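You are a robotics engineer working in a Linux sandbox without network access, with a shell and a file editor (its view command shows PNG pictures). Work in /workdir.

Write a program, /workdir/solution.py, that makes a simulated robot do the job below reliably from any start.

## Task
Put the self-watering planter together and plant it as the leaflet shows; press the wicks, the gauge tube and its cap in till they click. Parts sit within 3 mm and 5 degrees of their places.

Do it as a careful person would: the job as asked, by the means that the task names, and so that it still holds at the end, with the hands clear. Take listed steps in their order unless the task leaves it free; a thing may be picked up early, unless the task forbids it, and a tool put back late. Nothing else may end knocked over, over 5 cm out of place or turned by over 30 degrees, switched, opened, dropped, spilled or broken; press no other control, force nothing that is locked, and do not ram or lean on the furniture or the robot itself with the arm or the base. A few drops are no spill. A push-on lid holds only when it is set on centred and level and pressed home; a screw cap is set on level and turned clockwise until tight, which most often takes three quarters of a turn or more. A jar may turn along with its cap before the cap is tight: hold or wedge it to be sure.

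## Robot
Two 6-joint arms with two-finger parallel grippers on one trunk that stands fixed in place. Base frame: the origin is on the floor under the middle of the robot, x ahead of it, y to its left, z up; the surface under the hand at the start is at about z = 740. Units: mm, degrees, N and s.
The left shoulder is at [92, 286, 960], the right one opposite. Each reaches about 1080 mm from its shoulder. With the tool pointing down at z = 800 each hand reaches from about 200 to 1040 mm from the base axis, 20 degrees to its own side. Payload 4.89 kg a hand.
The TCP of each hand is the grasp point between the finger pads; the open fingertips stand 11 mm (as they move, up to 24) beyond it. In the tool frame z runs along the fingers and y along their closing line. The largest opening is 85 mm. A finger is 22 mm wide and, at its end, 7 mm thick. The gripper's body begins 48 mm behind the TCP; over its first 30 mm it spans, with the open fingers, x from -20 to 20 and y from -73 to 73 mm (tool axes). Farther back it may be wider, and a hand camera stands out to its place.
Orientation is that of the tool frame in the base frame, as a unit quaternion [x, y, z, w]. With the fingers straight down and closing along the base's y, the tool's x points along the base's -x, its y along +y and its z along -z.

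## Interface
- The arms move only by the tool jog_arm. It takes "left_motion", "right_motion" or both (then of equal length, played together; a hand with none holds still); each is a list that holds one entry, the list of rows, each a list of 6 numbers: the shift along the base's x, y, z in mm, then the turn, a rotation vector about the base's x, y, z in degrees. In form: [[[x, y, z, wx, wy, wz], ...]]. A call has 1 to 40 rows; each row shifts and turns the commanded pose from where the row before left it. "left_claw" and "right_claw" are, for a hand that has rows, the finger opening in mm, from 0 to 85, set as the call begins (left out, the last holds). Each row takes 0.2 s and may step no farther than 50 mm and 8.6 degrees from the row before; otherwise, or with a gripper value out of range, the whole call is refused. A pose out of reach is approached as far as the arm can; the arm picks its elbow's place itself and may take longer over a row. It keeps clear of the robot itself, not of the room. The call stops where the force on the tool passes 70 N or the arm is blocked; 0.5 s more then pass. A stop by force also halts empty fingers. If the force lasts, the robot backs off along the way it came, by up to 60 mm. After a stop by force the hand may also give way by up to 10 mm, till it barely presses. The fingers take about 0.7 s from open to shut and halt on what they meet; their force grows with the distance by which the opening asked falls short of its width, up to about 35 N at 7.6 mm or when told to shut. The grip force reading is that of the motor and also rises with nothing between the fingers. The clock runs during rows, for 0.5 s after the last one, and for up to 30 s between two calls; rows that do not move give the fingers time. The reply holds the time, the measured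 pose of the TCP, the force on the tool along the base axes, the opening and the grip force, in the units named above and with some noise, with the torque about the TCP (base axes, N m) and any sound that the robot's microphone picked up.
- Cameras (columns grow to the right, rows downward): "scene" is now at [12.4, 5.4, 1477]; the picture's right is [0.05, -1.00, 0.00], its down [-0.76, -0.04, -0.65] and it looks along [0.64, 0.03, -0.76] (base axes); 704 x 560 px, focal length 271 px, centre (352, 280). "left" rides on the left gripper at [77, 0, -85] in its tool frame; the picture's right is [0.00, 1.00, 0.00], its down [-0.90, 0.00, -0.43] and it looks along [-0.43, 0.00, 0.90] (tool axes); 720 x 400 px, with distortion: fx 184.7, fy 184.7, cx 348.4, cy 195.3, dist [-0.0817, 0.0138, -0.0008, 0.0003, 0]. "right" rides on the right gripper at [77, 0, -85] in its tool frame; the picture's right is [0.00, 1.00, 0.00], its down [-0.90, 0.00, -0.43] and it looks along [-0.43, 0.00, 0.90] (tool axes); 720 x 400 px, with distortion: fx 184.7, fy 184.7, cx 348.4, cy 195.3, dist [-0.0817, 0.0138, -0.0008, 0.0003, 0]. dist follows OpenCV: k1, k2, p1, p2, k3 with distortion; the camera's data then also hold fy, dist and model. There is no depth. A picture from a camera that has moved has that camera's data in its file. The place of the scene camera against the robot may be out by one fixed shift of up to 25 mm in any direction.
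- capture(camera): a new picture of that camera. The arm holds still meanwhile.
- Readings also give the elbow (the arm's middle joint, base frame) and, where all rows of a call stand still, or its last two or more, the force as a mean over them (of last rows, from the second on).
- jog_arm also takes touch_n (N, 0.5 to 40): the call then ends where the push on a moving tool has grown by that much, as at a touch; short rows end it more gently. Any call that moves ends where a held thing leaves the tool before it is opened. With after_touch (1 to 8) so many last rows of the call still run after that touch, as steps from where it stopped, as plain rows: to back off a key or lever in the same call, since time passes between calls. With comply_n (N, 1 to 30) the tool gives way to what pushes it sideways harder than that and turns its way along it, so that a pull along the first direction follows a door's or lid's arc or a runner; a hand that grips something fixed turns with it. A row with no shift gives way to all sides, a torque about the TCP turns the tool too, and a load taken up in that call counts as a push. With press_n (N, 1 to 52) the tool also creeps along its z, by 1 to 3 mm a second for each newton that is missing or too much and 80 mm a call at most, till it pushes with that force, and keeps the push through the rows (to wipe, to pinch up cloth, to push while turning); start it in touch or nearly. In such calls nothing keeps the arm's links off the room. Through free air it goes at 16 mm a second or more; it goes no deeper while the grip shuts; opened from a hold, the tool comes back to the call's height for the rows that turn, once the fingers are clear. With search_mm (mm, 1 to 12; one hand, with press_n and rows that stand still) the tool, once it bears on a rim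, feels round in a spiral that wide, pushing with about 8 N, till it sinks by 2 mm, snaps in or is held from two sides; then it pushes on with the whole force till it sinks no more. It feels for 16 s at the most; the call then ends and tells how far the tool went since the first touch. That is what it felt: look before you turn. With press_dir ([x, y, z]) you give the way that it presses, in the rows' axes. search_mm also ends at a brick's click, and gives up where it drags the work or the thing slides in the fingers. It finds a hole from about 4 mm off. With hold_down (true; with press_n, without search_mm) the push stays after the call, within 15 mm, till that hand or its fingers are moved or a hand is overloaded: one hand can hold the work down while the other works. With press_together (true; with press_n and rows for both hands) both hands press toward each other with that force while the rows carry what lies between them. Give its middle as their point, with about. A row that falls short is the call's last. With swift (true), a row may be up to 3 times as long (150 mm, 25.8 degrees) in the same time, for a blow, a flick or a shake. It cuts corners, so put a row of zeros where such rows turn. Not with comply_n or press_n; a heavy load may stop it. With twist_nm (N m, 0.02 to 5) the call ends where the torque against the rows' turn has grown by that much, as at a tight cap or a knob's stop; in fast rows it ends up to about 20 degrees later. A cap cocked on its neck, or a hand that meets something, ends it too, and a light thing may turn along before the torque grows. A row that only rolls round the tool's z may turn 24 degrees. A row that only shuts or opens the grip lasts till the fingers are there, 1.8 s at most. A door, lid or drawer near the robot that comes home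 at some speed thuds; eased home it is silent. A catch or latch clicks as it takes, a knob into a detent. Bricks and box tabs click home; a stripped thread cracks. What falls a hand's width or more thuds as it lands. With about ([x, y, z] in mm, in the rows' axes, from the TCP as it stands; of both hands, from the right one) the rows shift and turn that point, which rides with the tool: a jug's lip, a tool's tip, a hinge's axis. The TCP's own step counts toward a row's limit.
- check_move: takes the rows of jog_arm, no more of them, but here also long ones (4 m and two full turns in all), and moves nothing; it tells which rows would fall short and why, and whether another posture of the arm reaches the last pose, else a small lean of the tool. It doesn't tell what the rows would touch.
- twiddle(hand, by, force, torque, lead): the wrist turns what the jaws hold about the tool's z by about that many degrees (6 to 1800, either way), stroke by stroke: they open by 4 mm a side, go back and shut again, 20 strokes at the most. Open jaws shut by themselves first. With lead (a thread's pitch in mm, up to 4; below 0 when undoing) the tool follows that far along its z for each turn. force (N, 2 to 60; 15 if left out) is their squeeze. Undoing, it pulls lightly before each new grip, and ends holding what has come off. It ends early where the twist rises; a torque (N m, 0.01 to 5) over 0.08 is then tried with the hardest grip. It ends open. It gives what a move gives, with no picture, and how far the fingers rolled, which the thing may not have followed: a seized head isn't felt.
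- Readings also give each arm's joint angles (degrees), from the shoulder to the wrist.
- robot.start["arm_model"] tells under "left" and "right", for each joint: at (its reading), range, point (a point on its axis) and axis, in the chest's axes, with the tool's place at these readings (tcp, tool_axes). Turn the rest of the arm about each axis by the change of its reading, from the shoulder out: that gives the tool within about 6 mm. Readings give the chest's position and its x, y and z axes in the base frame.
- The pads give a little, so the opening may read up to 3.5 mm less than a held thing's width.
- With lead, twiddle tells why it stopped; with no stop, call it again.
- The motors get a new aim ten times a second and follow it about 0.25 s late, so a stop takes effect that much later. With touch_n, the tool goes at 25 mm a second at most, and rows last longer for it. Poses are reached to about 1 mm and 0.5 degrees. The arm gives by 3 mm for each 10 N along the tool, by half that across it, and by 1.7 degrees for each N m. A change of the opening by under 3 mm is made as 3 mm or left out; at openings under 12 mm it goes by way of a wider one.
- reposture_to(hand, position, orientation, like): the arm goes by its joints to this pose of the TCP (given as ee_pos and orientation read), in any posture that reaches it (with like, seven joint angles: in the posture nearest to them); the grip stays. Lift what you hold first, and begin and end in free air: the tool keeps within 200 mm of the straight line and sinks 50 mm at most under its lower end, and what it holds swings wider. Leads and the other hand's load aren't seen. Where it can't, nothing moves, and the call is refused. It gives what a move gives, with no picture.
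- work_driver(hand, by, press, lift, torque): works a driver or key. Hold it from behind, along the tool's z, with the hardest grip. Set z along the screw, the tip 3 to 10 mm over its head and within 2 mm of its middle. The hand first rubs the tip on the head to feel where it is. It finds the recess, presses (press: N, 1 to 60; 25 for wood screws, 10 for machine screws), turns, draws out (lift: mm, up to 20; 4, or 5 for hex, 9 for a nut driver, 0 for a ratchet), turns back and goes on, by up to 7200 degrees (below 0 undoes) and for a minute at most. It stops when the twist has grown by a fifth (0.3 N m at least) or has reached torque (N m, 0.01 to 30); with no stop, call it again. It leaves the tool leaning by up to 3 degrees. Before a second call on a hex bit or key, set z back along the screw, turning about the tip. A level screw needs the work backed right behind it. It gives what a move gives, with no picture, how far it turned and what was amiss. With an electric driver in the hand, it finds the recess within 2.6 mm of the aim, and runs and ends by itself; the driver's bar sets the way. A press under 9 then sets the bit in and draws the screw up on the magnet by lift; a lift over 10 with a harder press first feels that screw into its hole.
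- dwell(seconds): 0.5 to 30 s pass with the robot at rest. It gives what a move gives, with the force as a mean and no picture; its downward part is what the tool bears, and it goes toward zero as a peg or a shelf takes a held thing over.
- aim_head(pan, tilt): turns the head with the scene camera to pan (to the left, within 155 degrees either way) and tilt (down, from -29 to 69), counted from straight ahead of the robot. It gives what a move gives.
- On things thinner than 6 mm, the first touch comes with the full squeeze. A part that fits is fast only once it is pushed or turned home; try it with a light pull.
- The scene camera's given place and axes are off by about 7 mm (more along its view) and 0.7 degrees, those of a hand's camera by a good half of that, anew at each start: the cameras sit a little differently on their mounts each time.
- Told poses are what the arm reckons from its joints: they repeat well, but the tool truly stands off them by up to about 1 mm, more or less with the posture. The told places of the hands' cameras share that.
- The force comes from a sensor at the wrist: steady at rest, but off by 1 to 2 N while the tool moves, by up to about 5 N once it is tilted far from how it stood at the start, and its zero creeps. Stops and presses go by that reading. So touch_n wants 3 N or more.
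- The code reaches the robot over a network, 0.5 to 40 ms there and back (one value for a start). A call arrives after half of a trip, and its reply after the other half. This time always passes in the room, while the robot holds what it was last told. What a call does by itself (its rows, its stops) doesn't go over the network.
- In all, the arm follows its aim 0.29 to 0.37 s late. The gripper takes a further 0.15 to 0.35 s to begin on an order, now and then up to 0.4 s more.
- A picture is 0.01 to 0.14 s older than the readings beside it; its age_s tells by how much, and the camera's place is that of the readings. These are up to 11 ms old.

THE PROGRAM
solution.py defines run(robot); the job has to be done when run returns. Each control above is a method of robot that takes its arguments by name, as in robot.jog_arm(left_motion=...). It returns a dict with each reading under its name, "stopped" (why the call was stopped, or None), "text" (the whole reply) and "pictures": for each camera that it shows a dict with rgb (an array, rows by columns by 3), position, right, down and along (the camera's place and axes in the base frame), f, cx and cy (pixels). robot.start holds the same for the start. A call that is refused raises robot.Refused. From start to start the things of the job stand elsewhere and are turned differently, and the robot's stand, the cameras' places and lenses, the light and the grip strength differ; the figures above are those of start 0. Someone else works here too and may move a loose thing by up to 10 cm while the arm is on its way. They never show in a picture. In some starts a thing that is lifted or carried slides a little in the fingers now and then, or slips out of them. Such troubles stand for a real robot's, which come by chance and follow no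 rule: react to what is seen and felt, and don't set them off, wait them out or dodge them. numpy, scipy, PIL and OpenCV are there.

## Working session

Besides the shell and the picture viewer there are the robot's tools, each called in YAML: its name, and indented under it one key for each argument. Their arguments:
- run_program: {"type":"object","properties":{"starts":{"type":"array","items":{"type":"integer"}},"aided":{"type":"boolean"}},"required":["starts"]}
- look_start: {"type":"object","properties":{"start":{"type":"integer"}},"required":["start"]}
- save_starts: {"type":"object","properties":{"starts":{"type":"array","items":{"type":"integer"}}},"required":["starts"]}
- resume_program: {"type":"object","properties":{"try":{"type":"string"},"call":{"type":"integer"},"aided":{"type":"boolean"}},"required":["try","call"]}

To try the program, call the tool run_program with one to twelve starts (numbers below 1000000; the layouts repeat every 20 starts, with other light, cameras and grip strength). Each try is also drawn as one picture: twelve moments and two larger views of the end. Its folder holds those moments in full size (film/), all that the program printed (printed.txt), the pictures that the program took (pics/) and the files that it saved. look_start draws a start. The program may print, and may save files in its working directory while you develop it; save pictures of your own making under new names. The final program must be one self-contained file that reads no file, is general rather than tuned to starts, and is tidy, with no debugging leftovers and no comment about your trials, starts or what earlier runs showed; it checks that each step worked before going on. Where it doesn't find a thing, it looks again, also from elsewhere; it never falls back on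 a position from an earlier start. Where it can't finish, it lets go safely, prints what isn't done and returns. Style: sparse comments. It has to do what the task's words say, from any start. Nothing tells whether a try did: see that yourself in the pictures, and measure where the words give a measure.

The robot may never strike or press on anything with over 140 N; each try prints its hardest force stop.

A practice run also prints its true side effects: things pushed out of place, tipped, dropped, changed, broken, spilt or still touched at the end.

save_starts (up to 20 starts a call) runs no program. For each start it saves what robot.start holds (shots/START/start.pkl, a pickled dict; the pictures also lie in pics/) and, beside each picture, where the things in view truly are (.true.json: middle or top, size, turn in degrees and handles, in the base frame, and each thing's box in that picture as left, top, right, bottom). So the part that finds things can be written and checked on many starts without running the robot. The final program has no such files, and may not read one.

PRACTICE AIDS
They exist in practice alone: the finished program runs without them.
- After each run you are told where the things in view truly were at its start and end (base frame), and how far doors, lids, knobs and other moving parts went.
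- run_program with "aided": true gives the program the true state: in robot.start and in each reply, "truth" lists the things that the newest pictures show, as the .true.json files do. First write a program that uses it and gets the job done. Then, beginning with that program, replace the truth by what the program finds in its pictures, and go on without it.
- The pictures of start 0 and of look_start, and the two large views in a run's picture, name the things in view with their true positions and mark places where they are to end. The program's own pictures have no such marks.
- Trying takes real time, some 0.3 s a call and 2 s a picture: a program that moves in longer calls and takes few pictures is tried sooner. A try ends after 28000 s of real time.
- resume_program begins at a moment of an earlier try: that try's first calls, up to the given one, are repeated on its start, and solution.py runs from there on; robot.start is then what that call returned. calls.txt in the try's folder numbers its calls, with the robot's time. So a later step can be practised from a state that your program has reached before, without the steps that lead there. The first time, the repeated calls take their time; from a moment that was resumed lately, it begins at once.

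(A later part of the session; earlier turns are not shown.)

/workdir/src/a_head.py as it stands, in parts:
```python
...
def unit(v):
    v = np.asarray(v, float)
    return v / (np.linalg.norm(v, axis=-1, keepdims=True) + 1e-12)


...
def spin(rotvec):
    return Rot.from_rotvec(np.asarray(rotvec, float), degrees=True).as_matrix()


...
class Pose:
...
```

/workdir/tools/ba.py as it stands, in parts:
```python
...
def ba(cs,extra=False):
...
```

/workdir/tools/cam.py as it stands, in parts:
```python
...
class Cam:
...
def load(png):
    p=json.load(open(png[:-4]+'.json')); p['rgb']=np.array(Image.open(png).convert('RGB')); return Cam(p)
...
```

View /workdir/v/a.png

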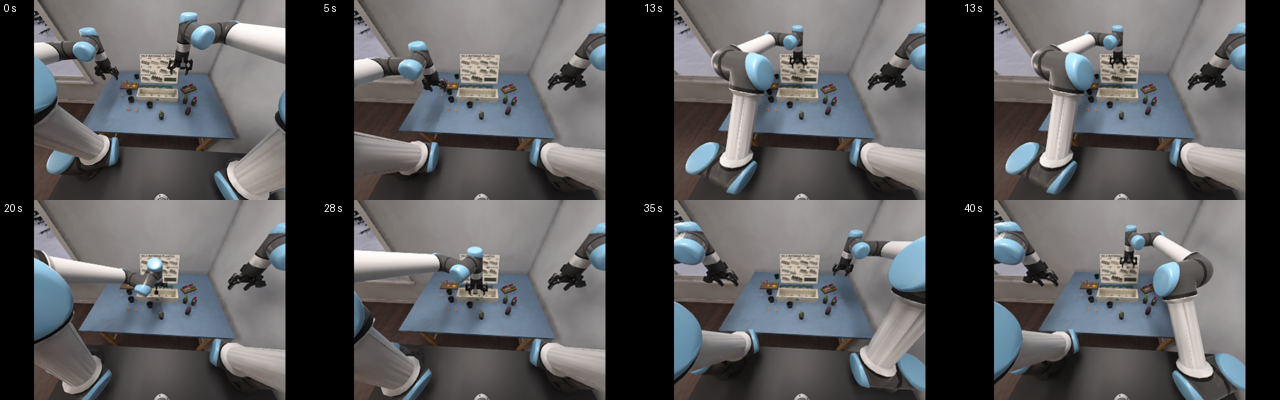

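run_program:
  starts: [10,11,12,13,14,15,16,17,18,19]
  aided: true

```text
start 10: the program ran to its end; ended at 52 s after 34 calls; force stops 0; side effects: none; picture: runs/008_start10/film.png
truly, at the start (base frame, mm): stoneware trough middle [594.0, -62.0, 777.0], turned 94.0 degrees; planter deck middle [737.0, 20.0, 752.0], turned -90.0 degrees; gauge float middle [690.0, 359.0, 799.0], turned 175.0 degrees; mesh basket middle [556.0, 296.0, 762.0], turned -179.0 degrees; green shamrock seedling middle [482.0, -13.0, 790.0], turned 162.0 degrees; green plant label middle [749.0, -367.0, 769.0], turned -75.0 degrees; mesh basket middle [461.0, 355.0, 762.0], turned -74.0 degrees; pink cyclamen seedling middle [473.0, -291.0, 792.0], turned 83.0 degrees; pink plant label middle [791.0, -356.0, 769.0], turned -75.0 degrees; mesh basket middle [434.0, 86.0, 762.0], turned 47.0 degrees; purple shamrock seedling middle [382.0, -311.0, 790.0], turned -77.0 degrees; purple plant label middle [771.0, -279.0, 769.0], turned -75.0 degrees; mesh basket middle [554.0, 189.0, 762.0], turned 78.0 degrees; white cyclamen seedling middle [445.0, -96.0, 792.0], turned -79.0 degrees; white plant label middle [729.0, -290.0, 769.0], turned -75.0 degrees; clay wick middle [746.0, 429.0, 764.0], turned 175.0 degrees
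truly, at the end (base frame, mm): stoneware trough middle [594.0, -62.0, 777.0], turned 94.0 degrees; planter deck middle [737.0, 20.0, 752.0], turned -90.0 degrees; gauge float middle [690.0, 359.0, 799.0], turned 175.0 degrees; mesh basket middle [556.0, 296.0, 762.0], turned -179.0 degrees; green shamrock seedling middle [482.0, -13.0, 790.0], turned 162.0 degrees; green plant label middle [749.0, -367.0, 769.0], turned -75.0 degrees; mesh basket middle [461.0, 355.0, 762.0], turned -74.0 degrees; pink cyclamen seedling middle [473.0, -291.0, 792.0], turned 83.0 degrees; pink plant label middle [791.0, -356.0, 769.0], turned -75.0 degrees; mesh basket middle [434.0, 86.0, 762.0], turned 47.0 degrees; purple shamrock seedling middle [382.0, -311.0, 790.0], turned -77.0 degrees; purple plant label middle [771.0, -279.0, 769.0], turned -75.0 degrees; mesh basket middle [554.0, 189.0, 762.0], turned 78.0 degrees; white cyclamen seedling middle [445.0, -96.0, 792.0], turned -79.0 degrees; white plant label middle [729.0, -290.0, 769.0], turned -75.0 degrees; clay wick middle [746.0, 429.0, 764.0], turned 175.0 degrees

start 11: the program ran to its end; ended at 52 s after 34 calls; force stops 0; side effects: none; picture: runs/008_start11/film.png
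truly, at the start (base frame, mm): stoneware trough middle [595.0, 20.0, 777.0], turned -90.0 degrees; planter deck middle [737.0, 20.0, 752.0], turned -90.0 degrees; gauge float middle [727.0, 355.0, 799.0], turned 178.0 degrees; mesh basket middle [483.0, 143.0, 762.0], turned -157.0 degrees; green shamrock seedling middle [458.0, -301.0, 790.0], turned -170.0 degrees; green plant label middle [749.0, -365.0, 769.0], turned -90.0 degrees; mesh basket middle [477.0, 303.0, 762.0], turned -74.0 degrees; pink cyclamen seedling middle [579.0, -255.0, 792.0], turned -52.0 degrees; pink plant label middle [793.0, -366.0, 769.0], turned -90.0 degrees; mesh basket middle [903.0, 315.0, 762.0], turned -107.0 degrees; purple shamrock seedling middle [607.0, -347.0, 790.0], turned -86.0 degrees; purple plant label middle [793.0, -286.0, 769.0], turned -90.0 degrees; mesh basket middle [576.0, 374.0, 762.0], turned 178.0 degrees; white cyclamen seedling middle [472.0, -213.0, 792.0], turned 85.0 degrees; white plant label middle [749.0, -285.0, 769.0], turned -90.0 degrees; clay wick middle [779.0, 428.0, 764.0], turned 178.0 degrees
truly, at the end (base frame, mm): stoneware trough middle [595.0, 20.0, 777.0], turned -90.0 degrees; planter deck middle [737.0, 20.0, 752.0], turned -90.0 degrees; gauge float middle [727.0, 355.0, 799.0], turned 178.0 degrees; mesh basket middle [483.0, 143.0, 762.0], turned -157.0 degrees; green shamrock seedling middle [458.0, -301.0, 790.0], turned -170.0 degrees; green plant label middle [749.0, -365.0, 769.0], turned -90.0 degrees; mesh basket middle [477.0, 303.0, 762.0], turned -74.0 degrees; pink cyclamen seedling middle [579.0, -255.0, 792.0], turned -52.0 degrees; pink plant label middle [793.0, -366.0, 769.0], turned -90.0 degrees;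 mesh basket middle [903.0, 315.0, 762.0], turned -107.0 degrees; purple shamrock seedling middle [607.0, -347.0, 790.0], turned -86.0 degrees; purple plant label middle [793.0, -286.0, 769.0], turned -90.0 degrees; mesh basket middle [576.0, 374.0, 762.0], turned 178.0 degrees; white cyclamen seedling middle [472.0, -213.0, 792.0], turned 85.0 degrees; white plant label middle [749.0, -285.0, 769.0], turned -90.0 degrees; clay wick middle [779.0, 428.0, 764.0], turned 178.0 degrees

start 12: the program ran to its end; ended at 54 s after 34 calls; force stops 0; side effects: none; picture: runs/008_start12/film.png
truly, at the start (base frame, mm): stoneware trough middle [461.0, 96.0, 777.0], turned -27.0 degrees; planter deck middle [737.0, 35.0, 752.0], turned -91.0 degrees; gauge float middle [725.0, 345.0, 799.0], turned 180.0 degrees; mesh basket middle [550.0, 282.0, 762.0], turned 180.0 degrees; green shamrock seedling middle [934.0, -280.0, 790.0], turned 82.0 degrees; green plant label middle [728.0, -330.0, 769.0], turned -90.0 degrees; mesh basket middle [562.0, 363.0, 762.0], turned 173.0 degrees; pink cyclamen seedling middle [510.0, -179.0, 792.0], turned -7.0 degrees; pink plant label middle [772.0, -330.0, 769.0], turned -90.0 degrees; mesh basket middle [461.0, 345.0, 762.0], turned -23.0 degrees; purple shamrock seedling middle [401.0, -230.0, 790.0], turned 151.0 degrees; purple plant label middle [772.0, -250.0, 769.0], turned -90.0 degrees; mesh basket middle [655.0, 362.0, 762.0], turned -179.0 degrees; white cyclamen seedling middle [566.0, -256.0, 792.0], turned -24.0 degrees; white plant label middle [728.0, -250.0, 769.0], turned -90.0 degrees; clay wick middle [775.0, 420.0, 764.0], turned 180.0 degrees
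truly, at the end (base frame, mm): stoneware trough middle [461.0, 96.0, 777.0], turned -27.0 degrees; planter deck middle [737.0, 35.0, 752.0], turned -91.0 degrees; gauge float middle [725.0, 345.0, 799.0], turned 180.0 degrees; mesh basket middle [550.0, 282.0, 762.0], turned 180.0 degrees; green shamrock seedling middle [934.0, -280.0, 790.0], turned 82.0 degrees; green plant label middle [728.0, -330.0, 769.0], turned -90.0 degrees; mesh basket middle [562.0, 363.0, 762.0], turned 173.0 degrees; pink cyclamen seedling middle [510.0, -179.0, 792.0], turned -7.0 degrees; pink plant label middle [772.0, -330.0, 769.0], turned -90.0 degrees; mesh basket middle [461.0, 345.0, 762.0], turned -23.0 degrees; purple shamrock seedling middle [401.0, -230.0, 790.0], turned 151.0 degrees; purple plant label middle [772.0, -250.0, 769.0], turned -90.0 degrees; mesh basket middle [655.0, 362.0, 762.0], turned -179.0 degrees; white cyclamen seedling middle [566.0, -256.0, 792.0], turned -24.0 degrees; white plant label middle [728.0, -250.0, 769.0], turned -90.0 degrees; clay wick middle [775.0, 420.0, 764.0], turned 180.0 degrees

start 13: the program ran to its end; ended at 54 s after 34 calls; force stops 0; side effects: none; picture: runs/008_start13/film.png
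truly, at the start (base frame, mm): stoneware trough middle [645.0, 20.0, 777.0], turned -90.0 degrees; planter deck middle [779.0, -5.0, 752.0], turned -88.0 degrees; gauge float middle [775.0, 345.0, 799.0], turned 180.0 degrees; mesh basket middle [522.0, -76.0, 762.0], turned -11.0 degrees; green shamrock seedling middle [1009.0, -320.0, 790.0], turned 101.0 degrees; green plant label middle [771.0, -377.0, 769.0], turned -75.0 degrees; mesh basket middle [520.0, 288.0, 762.0], turned -131.0 degrees; pink cyclamen seedling middle [504.0, -200.0, 792.0], turned 60.0 degrees; pink plant label middle [813.0, -366.0, 769.0], turned -75.0 degrees; mesh basket middle [534.0, 186.0, 762.0], turned -149.0 degrees; purple shamrock seedling middle [408.0, -80.0, 790.0], turned -140.0 degrees; purple plant label middle [792.0, -288.0, 769.0], turned -75.0 degrees; mesh basket middle [614.0, 400.0, 762.0], turned -48.0 degrees; white cyclamen seedling middle [517.0, -324.0, 792.0], turned -77.0 degrees; white plant label middle [750.0, -300.0, 769.0], turned -75.0 degrees; clay wick middle [621.0, 322.0, 746.0], turned 101.0 degrees
truly, at the end (base frame, mm): stoneware trough middle [645.0, 20.0, 777.0], turned -90.0 degrees; planter deck middle [779.0, -5.0, 752.0], turned -88.0 degrees; gauge float middle [775.0, 345.0, 799.0], turned 180.0 degrees; mesh basket middle [522.0, -76.0, 762.0], turned -11.0 degrees; green shamrock seedling middle [1009.0, -320.0, 790.0], turned 101.0 degrees; green plant label middle [771.0, -377.0, 769.0], turned -75.0 degrees; mesh basket middle [520.0, 288.0, 762.0], turned -131.0 degrees; pink cyclamen seedling middle [504.0, -200.0, 792.0], turned 60.0 degrees; pink plant label middle [813.0, -366.0, 769.0], turned -75.0 degrees; mesh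 basket middle [534.0, 186.0, 762.0], turned -149.0 degrees; purple shamrock seedling middle [408.0, -80.0, 790.0], turned -140.0 degrees; purple plant label middle [792.0, -288.0, 769.0], turned -75.0 degrees; mesh basket middle [614.0, 400.0, 762.0], turned -48.0 degrees; white cyclamen seedling middle [517.0, -324.0, 792.0], turned -77.0 degrees; white plant label middle [750.0, -300.0, 769.0], turned -75.0 degrees; clay wick middle [621.0, 322.0, 746.0], turned 101.0 degrees

start 14: the program ran to its end; ended at 54 s after 34 calls; force stops 0; side effects: none; picture: runs/008_start14/film.png
truly, at the start (base frame, mm): stoneware trough middle [678.0, 32.0, 777.0], turned 92.0 degrees; planter deck middle [841.0, 35.0, 752.0], turned -91.0 degrees; gauge float middle [817.0, 398.0, 799.0], turned -176.0 degrees; mesh basket middle [619.0, 280.0, 762.0], turned 106.0 degrees; green shamrock seedling middle [722.0, -298.0, 790.0], turned -160.0 degrees; green plant label middle [823.0, -328.0, 769.0], turned -85.0 degrees; mesh basket middle [576.0, 383.0, 762.0], turned -26.0 degrees; pink cyclamen seedling middle [505.0, -62.0, 792.0], turned 71.0 degrees; pink plant label middle [867.0, -324.0, 769.0], turned -85.0 degrees; mesh basket middle [707.0, 305.0, 762.0], turned -6.0 degrees; purple shamrock seedling middle [1000.0, -172.0, 790.0], turned -158.0 degrees; purple plant label middle [860.0, -244.0, 769.0], turned -85.0 degrees; mesh basket middle [684.0, 419.0, 762.0], turned -124.0 degrees; white cyclamen seedling middle [739.0, -221.0, 792.0], turned 54.0 degrees; white plant label middle [816.0, -248.0, 769.0], turned -85.0 degrees; clay wick middle [862.0, 477.0, 764.0], turned -176.0 degrees
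truly, at the end (base frame, mm): stoneware trough middle [678.0, 32.0, 777.0], turned 92.0 degrees; planter deck middle [841.0, 35.0, 752.0], turned -91.0 degrees; gauge float middle [817.0, 398.0, 799.0], turned -176.0 degrees; mesh basket middle [619.0, 280.0, 762.0], turned 106.0 degrees; green shamrock seedling middle [722.0, -298.0, 790.0], turned -160.0 degrees; mesh basket middle [576.0, 383.0, 762.0], turned -26.0 degrees; pink cyclamen seedling middle [505.0, -62.0, 792.0], turned 71.0 degrees; mesh basket middle [707.0, 305.0, 762.0], turned -6.0 degrees; purple shamrock seedling middle [1000.0, -172.0, 790.0], turned -158.0 degrees; purple plant label middle [860.0, -244.0, 769.0], turned -85.0 degrees; mesh basket middle [684.0, 419.0, 762.0], turned -124.0 degrees; white cyclamen seedling middle [739.0, -221.0, 792.0], turned 54.0 degrees; white plant label middle [816.0, -248.0, 769.0], turned -85.0 degrees; clay wick middle [987.0, 420.0, 746.0], turned 123.0 degrees; clay wick middle [972.0, 374.0, 746.0], turned 161.0 degrees; clay wick middle [924.0, 389.0, 746.0], turned 76.0 degrees

start 15: the program ran to its end; ended at 53 s after 34 calls; force stops 0; side effects: none; picture: runs/008_start15/film.png
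truly, at the start (base frame, mm): stoneware trough middle [703.0, 51.0, 777.0], turned -93.0 degrees; planter deck middle [845.0, 58.0, 752.0], turned -89.0 degrees; gauge float middle [825.0, 395.0, 799.0], turned 180.0 degrees; mesh basket middle [561.0, 203.0, 762.0], turned 33.0 degrees; green shamrock seedling middle [761.0, -208.0, 790.0], turned 115.0 degrees; green plant label middle [844.0, -291.0, 769.0], turned -106.0 degrees; mesh basket middle [528.0, 378.0, 762.0], turned -143.0 degrees; pink cyclamen seedling middle [529.0, -6.0, 792.0], turned -178.0 degrees; pink plant label middle [886.0, -303.0, 769.0], turned -106.0 degrees; mesh basket middle [698.0, 348.0, 762.0], turned -177.0 degrees; purple shamrock seedling middle [536.0, -202.0, 790.0], turned -60.0 degrees; purple plant label middle [908.0, -226.0, 769.0], turned -106.0 degrees; mesh basket middle [664.0, 453.0, 762.0], turned -173.0 degrees; white cyclamen seedling middle [629.0, -246.0, 792.0], turned 177.0 degrees; white plant label middle [866.0, -214.0, 769.0], turned -106.0 degrees; clay wick middle [875.0, 470.0, 764.0], turned 180.0 degrees
truly, at the end (base frame, mm): stoneware trough middle [703.0, 51.0, 777.0], turned -93.0 degrees; planter deck middle [845.0, 58.0, 752.0], turned -89.0 degrees; gauge float middle [825.0, 395.0, 799.0], turned 180.0 degrees; mesh basket middle [561.0, 203.0, 762.0], turned 33.0 degrees; green shamrock seedling middle [761.0, -208.0, 790.0], turned 115.0 degrees; mesh basket middle [528.0, 378.0, 762.0], turned -143.0 degrees; pink cyclamen seedling middle [529.0, -6.0, 792.0], turned -178.0 degrees; mesh basket middle [698.0, 348.0, 762.0], turned -177.0 degrees; purple shamrock seedling middle [536.0, -202.0, 790.0], turned -60.0 degrees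; purple plant label middle [908.0, -226.0, 769.0], turned -106.0 degrees; mesh basket middle [664.0, 453.0, 762.0], turned -173.0 degrees; white cyclamen seedling middle [629.0, -246.0, 792.0], turned 177.0 degrees; white plant label middle [866.0, -214.0, 769.0], turned -106.0 degrees; clay wick middle [830.0, 284.0, 746.0], turned -51.0 degrees; clay wick middle [767.0, 409.0, 746.0], turned -120.0 degrees; gauge tube middle [825.0, 455.0, 802.0], turned 180.0 degrees

start 16: the program ran to its end; ended at 53 s after 34 calls; force stops 0; side effects: none; picture: runs/008_start16/film.png
truly, at the start (base frame, mm): stoneware trough middle [695.0, 20.0, 777.0], turned -90.0 degrees; planter deck middle [819.0, 40.0, 752.0], turned 90.0 degrees; gauge float middle [816.0, 356.0, 799.0], turned -175.0 degrees; mesh basket middle [716.0, 350.0, 762.0], turned -123.0 degrees; green shamrock seedling middle [578.0, -44.0, 790.0], turned 166.0 degrees; green plant label middle [856.0, -370.0, 769.0], turned -90.0 degrees; mesh basket middle [519.0, 181.0, 762.0], turned 24.0 degrees; pink cyclamen seedling middle [590.0, -163.0, 792.0], turned -120.0 degrees; pink plant label middle [900.0, -371.0, 769.0], turned -90.0 degrees; mesh basket middle [545.0, 40.0, 762.0], turned -88.0 degrees; purple shamrock seedling middle [483.0, -297.0, 790.0], turned 81.0 degrees; purple plant label middle [901.0, -291.0, 769.0], turned -90.0 degrees; mesh basket middle [516.0, 393.0, 762.0], turned -106.0 degrees; white cyclamen seedling middle [632.0, -260.0, 792.0], turned -114.0 degrees; white plant label middle [857.0, -290.0, 769.0], turned -90.0 degrees; clay wick middle [859.0, 435.0, 764.0], turned -175.0 degrees
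truly, at the end (base frame, mm): stoneware trough middle [695.0, 20.0, 777.0], turned -90.0 degrees; planter deck middle [819.0, 40.0, 752.0], turned 90.0 degrees; gauge float middle [816.0, 356.0, 799.0], turned -175.0 degrees; mesh basket middle [716.0, 350.0, 762.0], turned -123.0 degrees; green shamrock seedling middle [578.0, -44.0, 790.0], turned 166.0 degrees; green plant label middle [856.0, -370.0, 769.0], turned -90.0 degrees; mesh basket middle [519.0, 181.0, 762.0], turned 24.0 degrees; pink cyclamen seedling middle [590.0, -163.0, 792.0], turned -120.0 degrees; mesh basket middle [545.0, 40.0, 762.0], turned -88.0 degrees; purple shamrock seedling middle [483.0, -297.0, 790.0], turned 81.0 degrees; mesh basket middle [516.0, 393.0, 762.0], turned -106.0 degrees; white cyclamen seedling middle [632.0, -260.0, 792.0], turned -114.0 degrees; clay wick middle [715.0, 257.0, 746.0], turned 77.0 degrees; clay wick middle [937.0, 291.0, 746.0], turned -135.0 degrees; clay wick middle [520.0, 258.0, 746.0], turned -13.0 degrees; gauge tube middle [811.0, 416.0, 802.0], turned -175.0 degrees

start 17: the program ran to its end; ended at 53 s after 34 calls; force stops 0; side effects: none; picture: runs/008_start17/film.png
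truly, at the start (base frame, mm): stoneware trough middle [602.0, 22.0, 777.0], turned -87.0 degrees; planter deck middle [737.0, 20.0, 752.0], turned -90.0 degrees; gauge float middle [715.0, 355.0, 799.0], turned 177.0 degrees; mesh basket middle [432.0, 65.0, 762.0], turned -22.0 degrees; green shamrock seedling middle [352.0, -237.0, 790.0], turned 116.0 degrees; green plant label middle [816.0, -346.0, 769.0], turned -58.0 degrees; mesh basket middle [409.0, 308.0, 762.0], turned -155.0 degrees; pink cyclamen seedling middle [466.0, -232.0, 792.0], turned 125.0 degrees; pink plant label middle [853.0, -323.0, 769.0], turned -58.0 degrees; mesh basket middle [630.0, 324.0, 762.0], turned 163.0 degrees; purple shamrock seedling middle [432.0, -72.0, 790.0], turned -60.0 degrees; purple plant label middle [811.0, -255.0, 769.0], turned -58.0 degrees; mesh basket middle [537.0, 281.0, 762.0], turned 12.0 degrees; white cyclamen seedling middle [602.0, -231.0, 792.0], turned 0.0 degrees; white plant label middle [774.0, -278.0, 769.0], turned -58.0 degrees; clay wick middle [769.0, 428.0, 764.0], turned 177.0 degrees
truly, at the end (base frame, mm): stoneware trough middle [602.0, 22.0, 777.0], turned -87.0 degrees; planter deck middle [737.0, 20.0, 752.0], turned -90.0 degrees; gauge float middle [715.0, 355.0, 799.0], turned 177.0 degrees; mesh basket middle [432.0, 65.0, 762.0], turned -22.0 degrees; green shamrock seedling middle [352.0, -237.0, 790.0], turned 116.0 degrees; green plant label middle [816.0, -346.0, 769.0], turned -58.0 degrees; mesh basket middle [409.0, 308.0, 762.0], turned -155.0 degrees; pink cyclamen seedling middle [466.0, -232.0, 792.0], turned 125.0 degrees; pink plant label middle [853.0, -323.0, 769.0], turned -58.0 degrees; mesh basket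 middle [630.0, 324.0, 762.0], turned 163.0 degrees; purple shamrock seedling middle [432.0, -72.0, 790.0], turned -60.0 degrees; purple plant label middle [811.0, -255.0, 769.0], turned -58.0 degrees; mesh basket middle [537.0, 281.0, 762.0], turned 12.0 degrees; white cyclamen seedling middle [602.0, -231.0, 792.0], turned 0.0 degrees; white plant label middle [774.0, -278.0, 769.0], turned -58.0 degrees; clay wick middle [769.0, 428.0, 764.0], turned 177.0 degrees

start 18: the program ran to its end; ended at 54 s after 34 calls; force stops 0; side effects: none; picture: runs/008_start18/film.png
truly, at the start (base frame, mm): stoneware trough middle [512.0, -113.0, 777.0], turned -5.0 degrees; planter deck middle [783.0, -49.0, 752.0], turned -90.0 degrees; gauge float middle [775.0, 295.0, 799.0], turned 180.0 degrees; mesh basket middle [663.0, 147.0, 762.0], turned -4.0 degrees; green shamrock seedling middle [1002.0, -381.0, 790.0], turned 65.0 degrees; green plant label middle [676.0, -394.0, 769.0], turned -101.0 degrees; mesh basket middle [477.0, 331.0, 762.0], turned -14.0 degrees; pink cyclamen seedling middle [901.0, -356.0, 792.0], turned -173.0 degrees; pink plant label middle [719.0, -403.0, 769.0], turned -101.0 degrees; mesh basket middle [987.0, 246.0, 762.0], turned 19.0 degrees; purple shamrock seedling middle [586.0, -242.0, 790.0], turned -114.0 degrees; purple plant label middle [735.0, -324.0, 769.0], turned -101.0 degrees; mesh basket middle [576.0, 334.0, 762.0], turned 178.0 degrees; white cyclamen seedling middle [578.0, -363.0, 792.0], turned -152.0 degrees; white plant label middle [692.0, -316.0, 769.0], turned -101.0 degrees; clay wick middle [825.0, 370.0, 764.0], turned 180.0 degrees
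truly, at the end (base frame, mm): stoneware trough middle [512.0, -113.0, 777.0], turned -5.0 degrees; planter deck middle [783.0, -49.0, 752.0], turned -90.0 degrees; gauge float middle [775.0, 295.0, 799.0], turned 180.0 degrees; mesh basket middle [663.0, 147.0, 762.0], turned -4.0 degrees; green shamrock seedling middle [1002.0, -381.0, 790.0], turned 65.0 degrees; green plant label middle [676.0, -394.0, 769.0], turned -101.0 degrees; mesh basket middle [477.0, 331.0, 762.0], turned -14.0 degrees; pink cyclamen seedling middle [901.0, -356.0, 792.0], turned -173.0 degrees; pink plant label middle [719.0, -403.0, 769.0], turned -101.0 degrees; mesh basket middle [987.0, 246.0, 762.0], turned 19.0 degrees; purple shamrock seedling middle [586.0, -242.0, 790.0], turned -114.0 degrees; purple plant label middle [735.0, -324.0, 769.0], turned -101.0 degrees; mesh basket middle [576.0, 334.0, 762.0], turned 178.0 degrees; white cyclamen seedling middle [578.0, -363.0, 792.0], turned -152.0 degrees; white plant label middle [692.0, -316.0, 769.0], turned -101.0 degrees; clay wick middle [776.0, 183.0, 746.0], turned -125.0 degrees

start 19: the program ran to its end; ended at 53 s after 34 calls; force stops 0; side effects: none; picture: runs/008_start19/film.png
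truly, at the start (base frame, mm): stoneware trough middle [576.0, -40.0, 777.0], turned -174.0 degrees; planter deck middle [837.0, 70.0, 752.0], turned -90.0 degrees; gauge float middle [825.0, 395.0, 799.0], turned 180.0 degrees; mesh basket middle [693.0, 251.0, 762.0], turned -162.0 degrees; green shamrock seedling middle [737.0, -161.0, 790.0], turned 120.0 degrees; green plant label middle [841.0, -281.0, 769.0], turned -96.0 degrees; mesh basket middle [672.0, 132.0, 762.0], turned 74.0 degrees; pink cyclamen seedling middle [523.0, -192.0, 792.0], turned 125.0 degrees; pink plant label middle [885.0, -286.0, 769.0], turned -96.0 degrees; mesh basket middle [451.0, 239.0, 762.0], turned 148.0 degrees; purple shamrock seedling middle [1025.0, -262.0, 790.0], turned -93.0 degrees; purple plant label middle [893.0, -206.0, 769.0], turned -96.0 degrees; mesh basket middle [972.0, 367.0, 762.0], turned 120.0 degrees; white cyclamen seedling middle [490.0, -287.0, 792.0], turned 27.0 degrees; white plant label middle [849.0, -202.0, 769.0], turned -96.0 degrees; clay wick middle [875.0, 470.0, 764.0], turned 180.0 degrees
truly, at the end (base frame, mm): stoneware trough middle [576.0, -40.0, 777.0], turned -174.0 degrees; planter deck middle [837.0, 70.0, 752.0], turned -90.0 degrees; gauge float middle [825.0, 395.0, 799.0], turned 180.0 degrees; mesh basket middle [693.0, 251.0, 762.0], turned -162.0 degrees; green shamrock seedling middle [737.0, -161.0, 790.0], turned 120.0 degrees; green plant label middle [841.0, -281.0, 769.0], turned -96.0 degrees; mesh basket middle [672.0, 132.0, 762.0], turned 74.0 degrees; pink cyclamen seedling middle [523.0, -192.0, 792.0], turned 125.0 degrees; pink plant label middle [885.0, -286.0, 769.0], turned -96.0 degrees;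 mesh basket middle [451.0, 239.0, 762.0], turned 148.0 degrees; purple shamrock seedling middle [1025.0, -262.0, 790.0], turned -93.0 degrees; purple plant label middle [893.0, -206.0, 769.0], turned -96.0 degrees; mesh basket middle [972.0, 367.0, 762.0], turned 120.0 degrees; white cyclamen seedling middle [490.0, -287.0, 792.0], turned 27.0 degrees; white plant label middle [849.0, -202.0, 769.0], turned -96.0 degrees; clay wick middle [639.0, 393.0, 746.0], turned 102.0 degrees
```

```bash
cd /workdir
cat > src/b_view.py <<'E'


# ---------------------------------------------------------------- the gripper

LENS = Pose([77, 0, -85], np.array([[0, 1, 0], [-0.9025, 0, -0.4306], [-0.4306, 0, 0.9025]]).T)


def tip_reach(gap):
    """How far the fingertips stand beyond the TCP."""
    return np.sqrt(57.15 ** 2 - (gap / 2 - 5.4) ** 2) - 32.9


def box(x, y, z):
    return np.array([[a, b, c] for a in x for b in y for c in z], float)


def gripper_parts(gap):
    """Convex pieces of the gripper in the tool frame, the two pads first."""
    g, tip = gap / 2, tip_reach(gap)
    crank = (62.0 - 7 * (1 - gap / 85) ** 2, -63.5 - 23.7 * gap / 85)

    def link(a, b, half, width):
        n = unit([b[1] - a[1], a[0] - b[0]]) * half
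        return np.array([[x, p[0] + s * n[0], p[1] + s * n[1]]
                         for x in (-width, width) for p in (a, b) for s in (-1, 1)])

    half = [box((-11, 11), (g, g + 7), (tip - 38, tip)),
            box((-7.5, 7.5), (g + 6, g + 13), (tip - 42, tip - 12)),
            box((-15, 15), (g + 1, g + 30), (tip - 56, tip - 41)),
            link((g + 7.3, tip - 46), (12.7, -77), 7.5, 19.5),
            link((g + 24, tip - 50), crank, 7, 14)]
    parts = [p * [1, s, 1] for p in half for s in (1, -1)]
    return parts + [box((-12, 12), (-15, 15), (-70, -48)), box((-20, 20), (-24, 24), (-80, -58))]


# ---------------------------------------------------------------- pictures

class View:
    """A hand camera's picture with the place it was taken from."""

    def __init__(self, picture, lens, gap):
        self.raw = picture["rgb"].astype(np.float32)
        self.lens = lens
        self.focal = np.array([picture["f"], picture.get("fy", picture["f"])])
        self.centre = np.array([picture["cx"], picture["cy"]])
        self.dist = np.array(picture["dist"], float)
        self.size = np.array(self.raw.shape[1::-1])
        self.gap = gap
        self.free = np.ones(self.raw.shape[:2], np.uint8)
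        self.layers = {}

    def plain(self, points):
        """Undistorted picture coordinates, in focal lengths."""
        q = (np.asarray(points, float) - self.lens.p) @ self.lens.R
        return q[..., :2] / np.maximum(q[..., 2:], 1.0)

    def project(self, points):
        n = np.clip(self.plain(points), -4, 4)
        x, y = n[..., 0], n[..., 1]
        k1, k2, p1, p2, k3 = self.dist
        r = x * x + y * y
        g = 1 + r * (k1 + r * (k2 + r * k3))
        d = np.stack([x * g + 2 * p1 * x * y + p2 * (r + 2 * x * x),
                      y * g + p1 * (r + 2 * y * y) + 2 * p2 * x * y], -1)
        return d * self.focal + self.centre

    def rays(self, pixels):
        pixels = np.asarray(pixels, float)
        n = ((pixels - self.centre) / self.focal).reshape(-1, 1, 2)
        n = cv2.undistortPointsIter(n, np.eye(3), self.dist, None, None, (3, 30, 1e-6))
        n = n.reshape(pixels.shape)
        return np.concatenate([n, np.ones_like(n[..., :1])], -1) @ self.lens.R.T

    def on_level(self, pixels, z):
        rays = self.rays(pixels)
        return self.lens.p + rays * (z - self.lens.p[2]) / np.minimum(rays[..., 2:], -1e-3)

    def paint(self, mask, cloud, value=1):
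        hull = cv2.convexHull(np.clip(self.project(cloud), -2000, 2000).round().astype(np.int32))
        cv2.fillConvexPoly(mask, hull, value)

    def hide_gripper(self, tool):
        mask = np.zeros_like(self.free)
        for part in gripper_parts(self.gap):
            self.paint(mask, tool(part))
        mask[325:] = 1
        self.free = 1 - cv2.dilate(mask, np.ones((5, 5), np.uint8))

    def sample(self, image, pixels, nearest=False):
        pixels = np.asarray(pixels, np.float32)
        count = pixels.size // 2
        rows = np.resize(pixels, (count // 1000 + 1, min(count + 1, 1000), 2))
        out = cv2.remap(image, rows, None, cv2.INTER_NEAREST if nearest else cv2.INTER_LINEAR)
        return out.reshape((-1,) + image.shape[2:])[:count].reshape(pixels.shape[:-1] + image.shape[2:])

    def sees(self, pixels):
        return self.sample(self.free, pixels, True) > 0

    def edges(self, image, pixels, normals, reach, contrast):
        """Offsets along the normals to where the image falls most steeply, with weights."""
        steps = np.arange(-reach - 1.5, reach + 1.51, 0.5)
        profile = self.sample(image, pixels[:, None] + steps[:, None] * normals[:, None])
        profile = cv2.GaussianBlur(profile, (3, 5), 0, borderType=cv2.BORDER_REPLICATE)
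        fall = profile[:, :-4] - profile[:, 4:]
        steps = steps[2:-2]
        best = np.argmax((fall * np.exp(-0.5 * (steps / (reach + 0.5)) ** 2))[:, 1:-1], 1) + 1
        a, b, c = (fall[np.arange(len(best)), best + k] for k in (-1, 0, 1))
        offset = steps[best] + 0.25 * np.clip((a - c) / np.minimum(a - 2 * b + c, -1e-6), -2, 2)
        weight = np.clip(b / contrast, 0, 1) ** 2 * (b >= np.maximum(a, c) - 0.02 * contrast)
        return offset, weight


def solve_step(jacobian, offset, weight, scale, stiffness=0.0, pull=0.0):
    """A robust least-squares step; stiffness ties it to pull."""
    step = np.zeros(jacobian.shape[1])
    tie = np.diag(np.broadcast_to(stiffness, step.shape) + 1e-6)
    for widen in (4, 2, 1.4, 1, 1):
        w = weight / (1 + ((offset - jacobian @ step) / (scale * widen)) ** 2) ** 2
        step = np.linalg.solve((jacobian.T * w) @ jacobian + tie,
                               (jacobian.T * w) @ offset + tie @ np.broadcast_to(pull, step.shape))
    return step
E
cat > tools/lib.py <<'E'
import glob,pickle,json,sys,time
from PIL import Image
import os
for f in sorted(glob.glob('/workdir/src/*.py')): exec(compile(open(f).read(),f,'exec'))
np.set_printoptions(suppress=True,linewidth=170,precision=2)
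def survey(s):
    d=f'/workdir/runs/{"007" if s<10 else "008"}_start{s}'
    log=pickle.load(open(d+'/log.pkl','rb')); fs=[f for f in sorted(glob.glob(d+'/pics/*.png')) if '/000_' not in f]
    out=[]
    for (k,p,pos,q,j),f in zip(log,fs):
        p['rgb']=np.array(Image.open(f).convert('RGB')); out.append((k,p,Pose(pos,Rot.from_quat(q).as_matrix())))
    return out
def truth(s):
    T={}
    for c in ['scene','left','right']:
        for t in json.load(open(f'/workdir/shots/{s}/pics/000_{c}.true.json'))['things']: T[(t['name'],tuple(t['centre']))]=t
    return list(T.values())
def stack(rows,name='/workdir/v/a.png'):
    R=[]
    for r in rows:
        r=[np.clip(i if i.ndim==3 else np.dstack([i]*3),0,255).astype(np.uint8) for i in r]
        h=max(i.shape[0] for i in r); R.append(np.hstack([np.pad(i,((0,h-i.shape[0]),(0,2),(0,0))) for i in r]))
    w=max(r.shape[1] for r in R)
    Image.fromarray(np.vstack([np.pad(r,((0,2),(0,w-r.shape[1]),(0,0))) for r in R])).save(name)
E
cat > tools/gripfit.py <<'E'
exec(open('/workdir/tools/lib.py').read())
sys.path.insert(0,'tools')
from cam import Cam
from ba import ba
data=[]
for s in range(20):
    S=survey(s)
    for h in ('left','right'):
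        P=[(p,T) for k,p,T in S if k==h]
        cs=[Cam(p) for p,T in P]
        x1=ba(cs)
        for c,(p,T) in zip(cs,P): c.pos=T.p+c.R.T@LENS.R.T@LENS.p
        x2=ba(cs)
        data.append((np.percentile([c.rgb.mean(2) for c in cs],70,axis=0),x1,x2))
pickle.dump(data,open('v/gripdata.pkl','wb'))
E
python3 tools/gripfit.py > /tmp/o.txt; head -24 /tmp/o.txt; awk 'NR%2==1{a+=$4} NR%2==0{b+=$4} END{print a/40,b/40}' /tmp/o.txt
```

```text
404 332 med 0.234 [-1.17  5.35 -2.94 -0.11  0.07 -0.4 ]
404 330 med 0.241 [-1.32  5.35 -2.31 -0.14  0.04 -0.41]
335 279 med 0.24 [-0.34 -1.51  3.   -0.48 -0.05  0.07]
334 279 med 0.235 [-0.42 -1.79  3.43 -0.51 -0.09  0.13]
440 341 med 0.216 [ 0.95 -0.06 -2.02 -0.37 -0.1  -0.27]
439 339 med 0.217 [ 1.01  0.19 -1.94 -0.37 -0.12 -0.24]
310 215 med 0.324 [ 3.44  2.45  1.71 -0.03 -0.55  0.01]
310 215 med 0.331 [ 3.47  2.12  1.99 -0.07 -0.59  0.04]
330 271 med 0.225 [ 3.73 -0.16 -5.63  0.03 -0.   -0.04]
330 271 med 0.212 [ 3.95 -0.18 -4.58  0.06 -0.06 -0.02]
421 329 med 0.248 [-3.3  -0.14  1.46  0.29 -0.06  0.35]
419 327 med 0.266 [-3.47 -0.04  2.05  0.29 -0.06  0.34]
579 460 med 0.223 [ 1.09  2.42 -4.87 -0.38 -0.06  0.19]
578 462 med 0.211 [ 0.84  2.41 -4.44 -0.39 -0.02  0.2 ]
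358 293 med 0.177 [-0.6  -4.04 -2.58 -0.04 -0.05  0.01]
358 294 med 0.186 [-0.49 -3.77 -2.81 -0.03 -0.08  0.01]
573 479 med 0.179 [ 2.28  0.19  1.22 -0.3  -0.23 -0.2 ]
575 484 med 0.185 [ 2.22  0.3   1.03 -0.31 -0.24 -0.17]
456 365 med 0.238 [ 4.28 -0.54  5.71 -0.18  0.   -0.22]
456 365 med 0.236 [ 4.33 -1.03  6.87 -0.2   0.02 -0.2 ]
464 375 med 0.211 [ 3.59  1.41 -0.65 -0.22  0.04 -0.24]
464 374 med 0.2 [ 3.98  1.31 -0.17 -0.21  0.   -0.27]
337 258 med 0.229 [-0.8  -0.04  4.01 -0.01 -0.   -0.29]
337 255 med 0.237 [-0.33 -0.56  4.78 -0.06 -0.07 -0.3 ]
0.24675 0.245775
```

```bash
cd /workdir; cat > tools/gripfit2.py <<'E'
exec(open('/workdir/tools/lib.py').read())
from scipy.optimize import least_squares
data=pickle.load(open('v/gripdata.pkl','rb'))
pic=dict(f=184.7,cx=348.4,cy=195.3,dist=[-0.0817,0.0138,-0.0008,0.0003,0])
def mount(x): return LENS*Pose(x[:3],spin(x[3:]))
V=[View(dict(pic,rgb=np.dstack([g]*3)),mount(x2),85) for g,x1,x2 in data]
# walking so that the dark side lies on a fixed hand
S=np.array([[[13.5,-68.6,-65],[13.5,-71.7,-43.5]],[[-13.5,-62.8,-41.7],[-13.5,-60,-60]],[[19.5,-29.5,-66.1],[19.5,-37.6,-56.4]],[[19.5,-30.1,-48.2],[19.5,-21.6,-57.9]],
 [[-11,-42.5,7.3],[-11,-42.6,-23.2]],[[8.5,-47.6,10.3],[8.5,-43.6,10.3]],[[7,-55.1,-21.2],[7,-54.3,-2.5]],[[11,-13.,-49],[11,-8.3,-49]],[[7,-65,-33.],[7,-60.5,-31.3]],[[6,-42.6,11],[-8,-42.6,11]]])
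N=np.array([30,20,14,14,16,5,10,8,5,8])
def pts(S):
    P=np.vstack([np.linspace(a,b,n) for (a,b),n in zip(S,N)]); D=np.vstack([np.tile(unit(b-a),(n,1)) for (a,b),n in zip(S,N)])
    return np.vstack([P,P*[1,-1,1]]),np.vstack([D,D*[-1,1,-1]])
X=np.array([d[2] for d in data]); X0=X.copy(); S0=S.copy()
for it,reach in enumerate((5,3,2,2)):
    P,D=pts(S); obs=[]
    for v,x in zip(V,X):
        v.lens=mount(x); uv=v.project(P); t=unit(v.project(P+D)-uv); n=np.c_[t[:,1],-t[:,0]]
        o,w=v.edges(-v.raw[...,0],uv,n,reach,20); w*=uv[:,1]<394
        obs.append((uv+o[:,None]*n,n,w))
    def res(z):
        P,_=pts(z[:S.size].reshape(S.shape)); X=z[S.size:].reshape(-1,6); r=[]
        for v,x,(uv,n,w) in zip(V,X,obs):
            v.lens=mount(x); r.append(((v.project(P)-uv)*n).sum(1)*np.sqrt(w))
        return np.r_[np.concatenate(r),((X-X0)*[.5,.5,.4,3,3,3]).ravel()*.5,(z[:S.size]-S0.ravel())*0.05]
    z=np.r_[S.ravel(),X.ravel()]
    for k in range(3):
        r=res(z); J=np.array([(res(z+1e-3*e)-r)/1e-3 for e in np.eye(len(z))]).T
        w=1/(1+(r/(0.15*reach))**2); w[40*len(P):]=1
        z-=np.linalg.solve((J.T*w)@J,(J.T*w)@r)
    S=z[:S.size].reshape(S.shape); X=z[S.size:].reshape(-1,6)
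    r=res(z)[:40*len(P)].reshape(40,-1)
    print(np.median(abs(r)),np.mean([o[2].mean() for o in obs]),(X-X0).std(0),(X-X0).mean(0))
print([np.median(abs(a)).round(2) for a in np.split(r[:,:N.sum()],np.cumsum(N)[:-1],1)])
print([np.mean(a).round(2) for a in np.split(np.array([o[2] for o in obs])[:,:N.sum()],np.cumsum(N)[:-1],1)])
print(np.round(S.reshape(-1,6),2).tolist()); print(X.std(0),abs(X).max(0))
print('vs told-camera BA',(X-np.array([d[1] for d in data])).std(0))
pickle.dump(X,open('v/gripX.pkl','wb'))
ims=[]
for i in (0,5):
    v=V[i]; v.lens=mount(X[i]); im=cv2.resize((255*(v.raw/255)**.6).astype(np.uint8),None,fx=2,fy=2)
    for p in v.project(pts(S)[0]): cv2.circle(im,tuple((p*2+.5).round().astype(int)),1,(255,0,0),-1)
    for part in gripper_parts(85): cv2.polylines(im,[cv2.convexHull((v.project(part)*2).astype(np.int32))],True,(0,160,0))
    ims.append([im[420:]])
stack(ims)
E
python3 tools/gripfit2.py
```

```text
0.09037233813131651 0.8501647 [0.5  0.43 0.71 0.09 0.22 0.16] [-0.64 -0.02 -0.01  0.    0.02  0.05]
0.0801121926338606 0.86123097 [0.47 0.45 0.81 0.07 0.15 0.11] [-0.79 -0.   -0.01 -0.    0.1   0.05]
0.06977635188918382 0.8510424 [0.51 0.46 0.84 0.07 0.12 0.09] [-0.82 -0.02  0.01  0.    0.1   0.04]
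0.07023912225092266 0.82949305 [0.5  0.47 0.85 0.08 0.1  0.08] [-0.86  0.01 -0.01 -0.    0.11  0.02]
[np.float64(0.04), np.float64(0.05), np.float64(0.11), np.float64(0.08), np.float64(0.1), np.float64(0.0), np.float64(0.06), np.float64(0.13), np.float64(0.13), np.float64(0.08)]
[np.float32(0.86), np.float32(0.76), np.float32(0.86), np.float32(0.92), np.float32(0.94), np.float32(0.07), np.float32(0.96), np.float32(0.74), np.float32(0.89), np.float32(0.99)]
[[12.86, -70.61, -58.19, 12.82, -75.08, -23.29], [-10.8, -60.59, -46.28, -10.81, -57.98, -66.37], [18.29, -30.54, -65.53, 17.76, -40.24, -54.2], [17.17, -29.52, -48.79, 17.36, -19.58, -60.44], [-9.42, -41.97, 3.66, -9.89, -42.16, -28.42], [8.87, -46.59, 10.05, 11.61, -43.84, 10.43], [7.83, -55.26, -19.05, 8.1, -54.91, -0.15], [10.38, -21.23, -48.48, 11.06, -14.07, -49.11], [7.25, -68.2, -34.15, 5.75, -63.43, -30.24], [5.73, -41.97, 9.79, -8.04, -42.17, 9.63]]
[2.32 2.19 4.52 0.29 0.23 0.25] [5.27 6.49 8.73 0.79 0.78 0.5 ]
vs told-camera BA [0.52 0.48 0.98 0.08 0.11 0.09]
```

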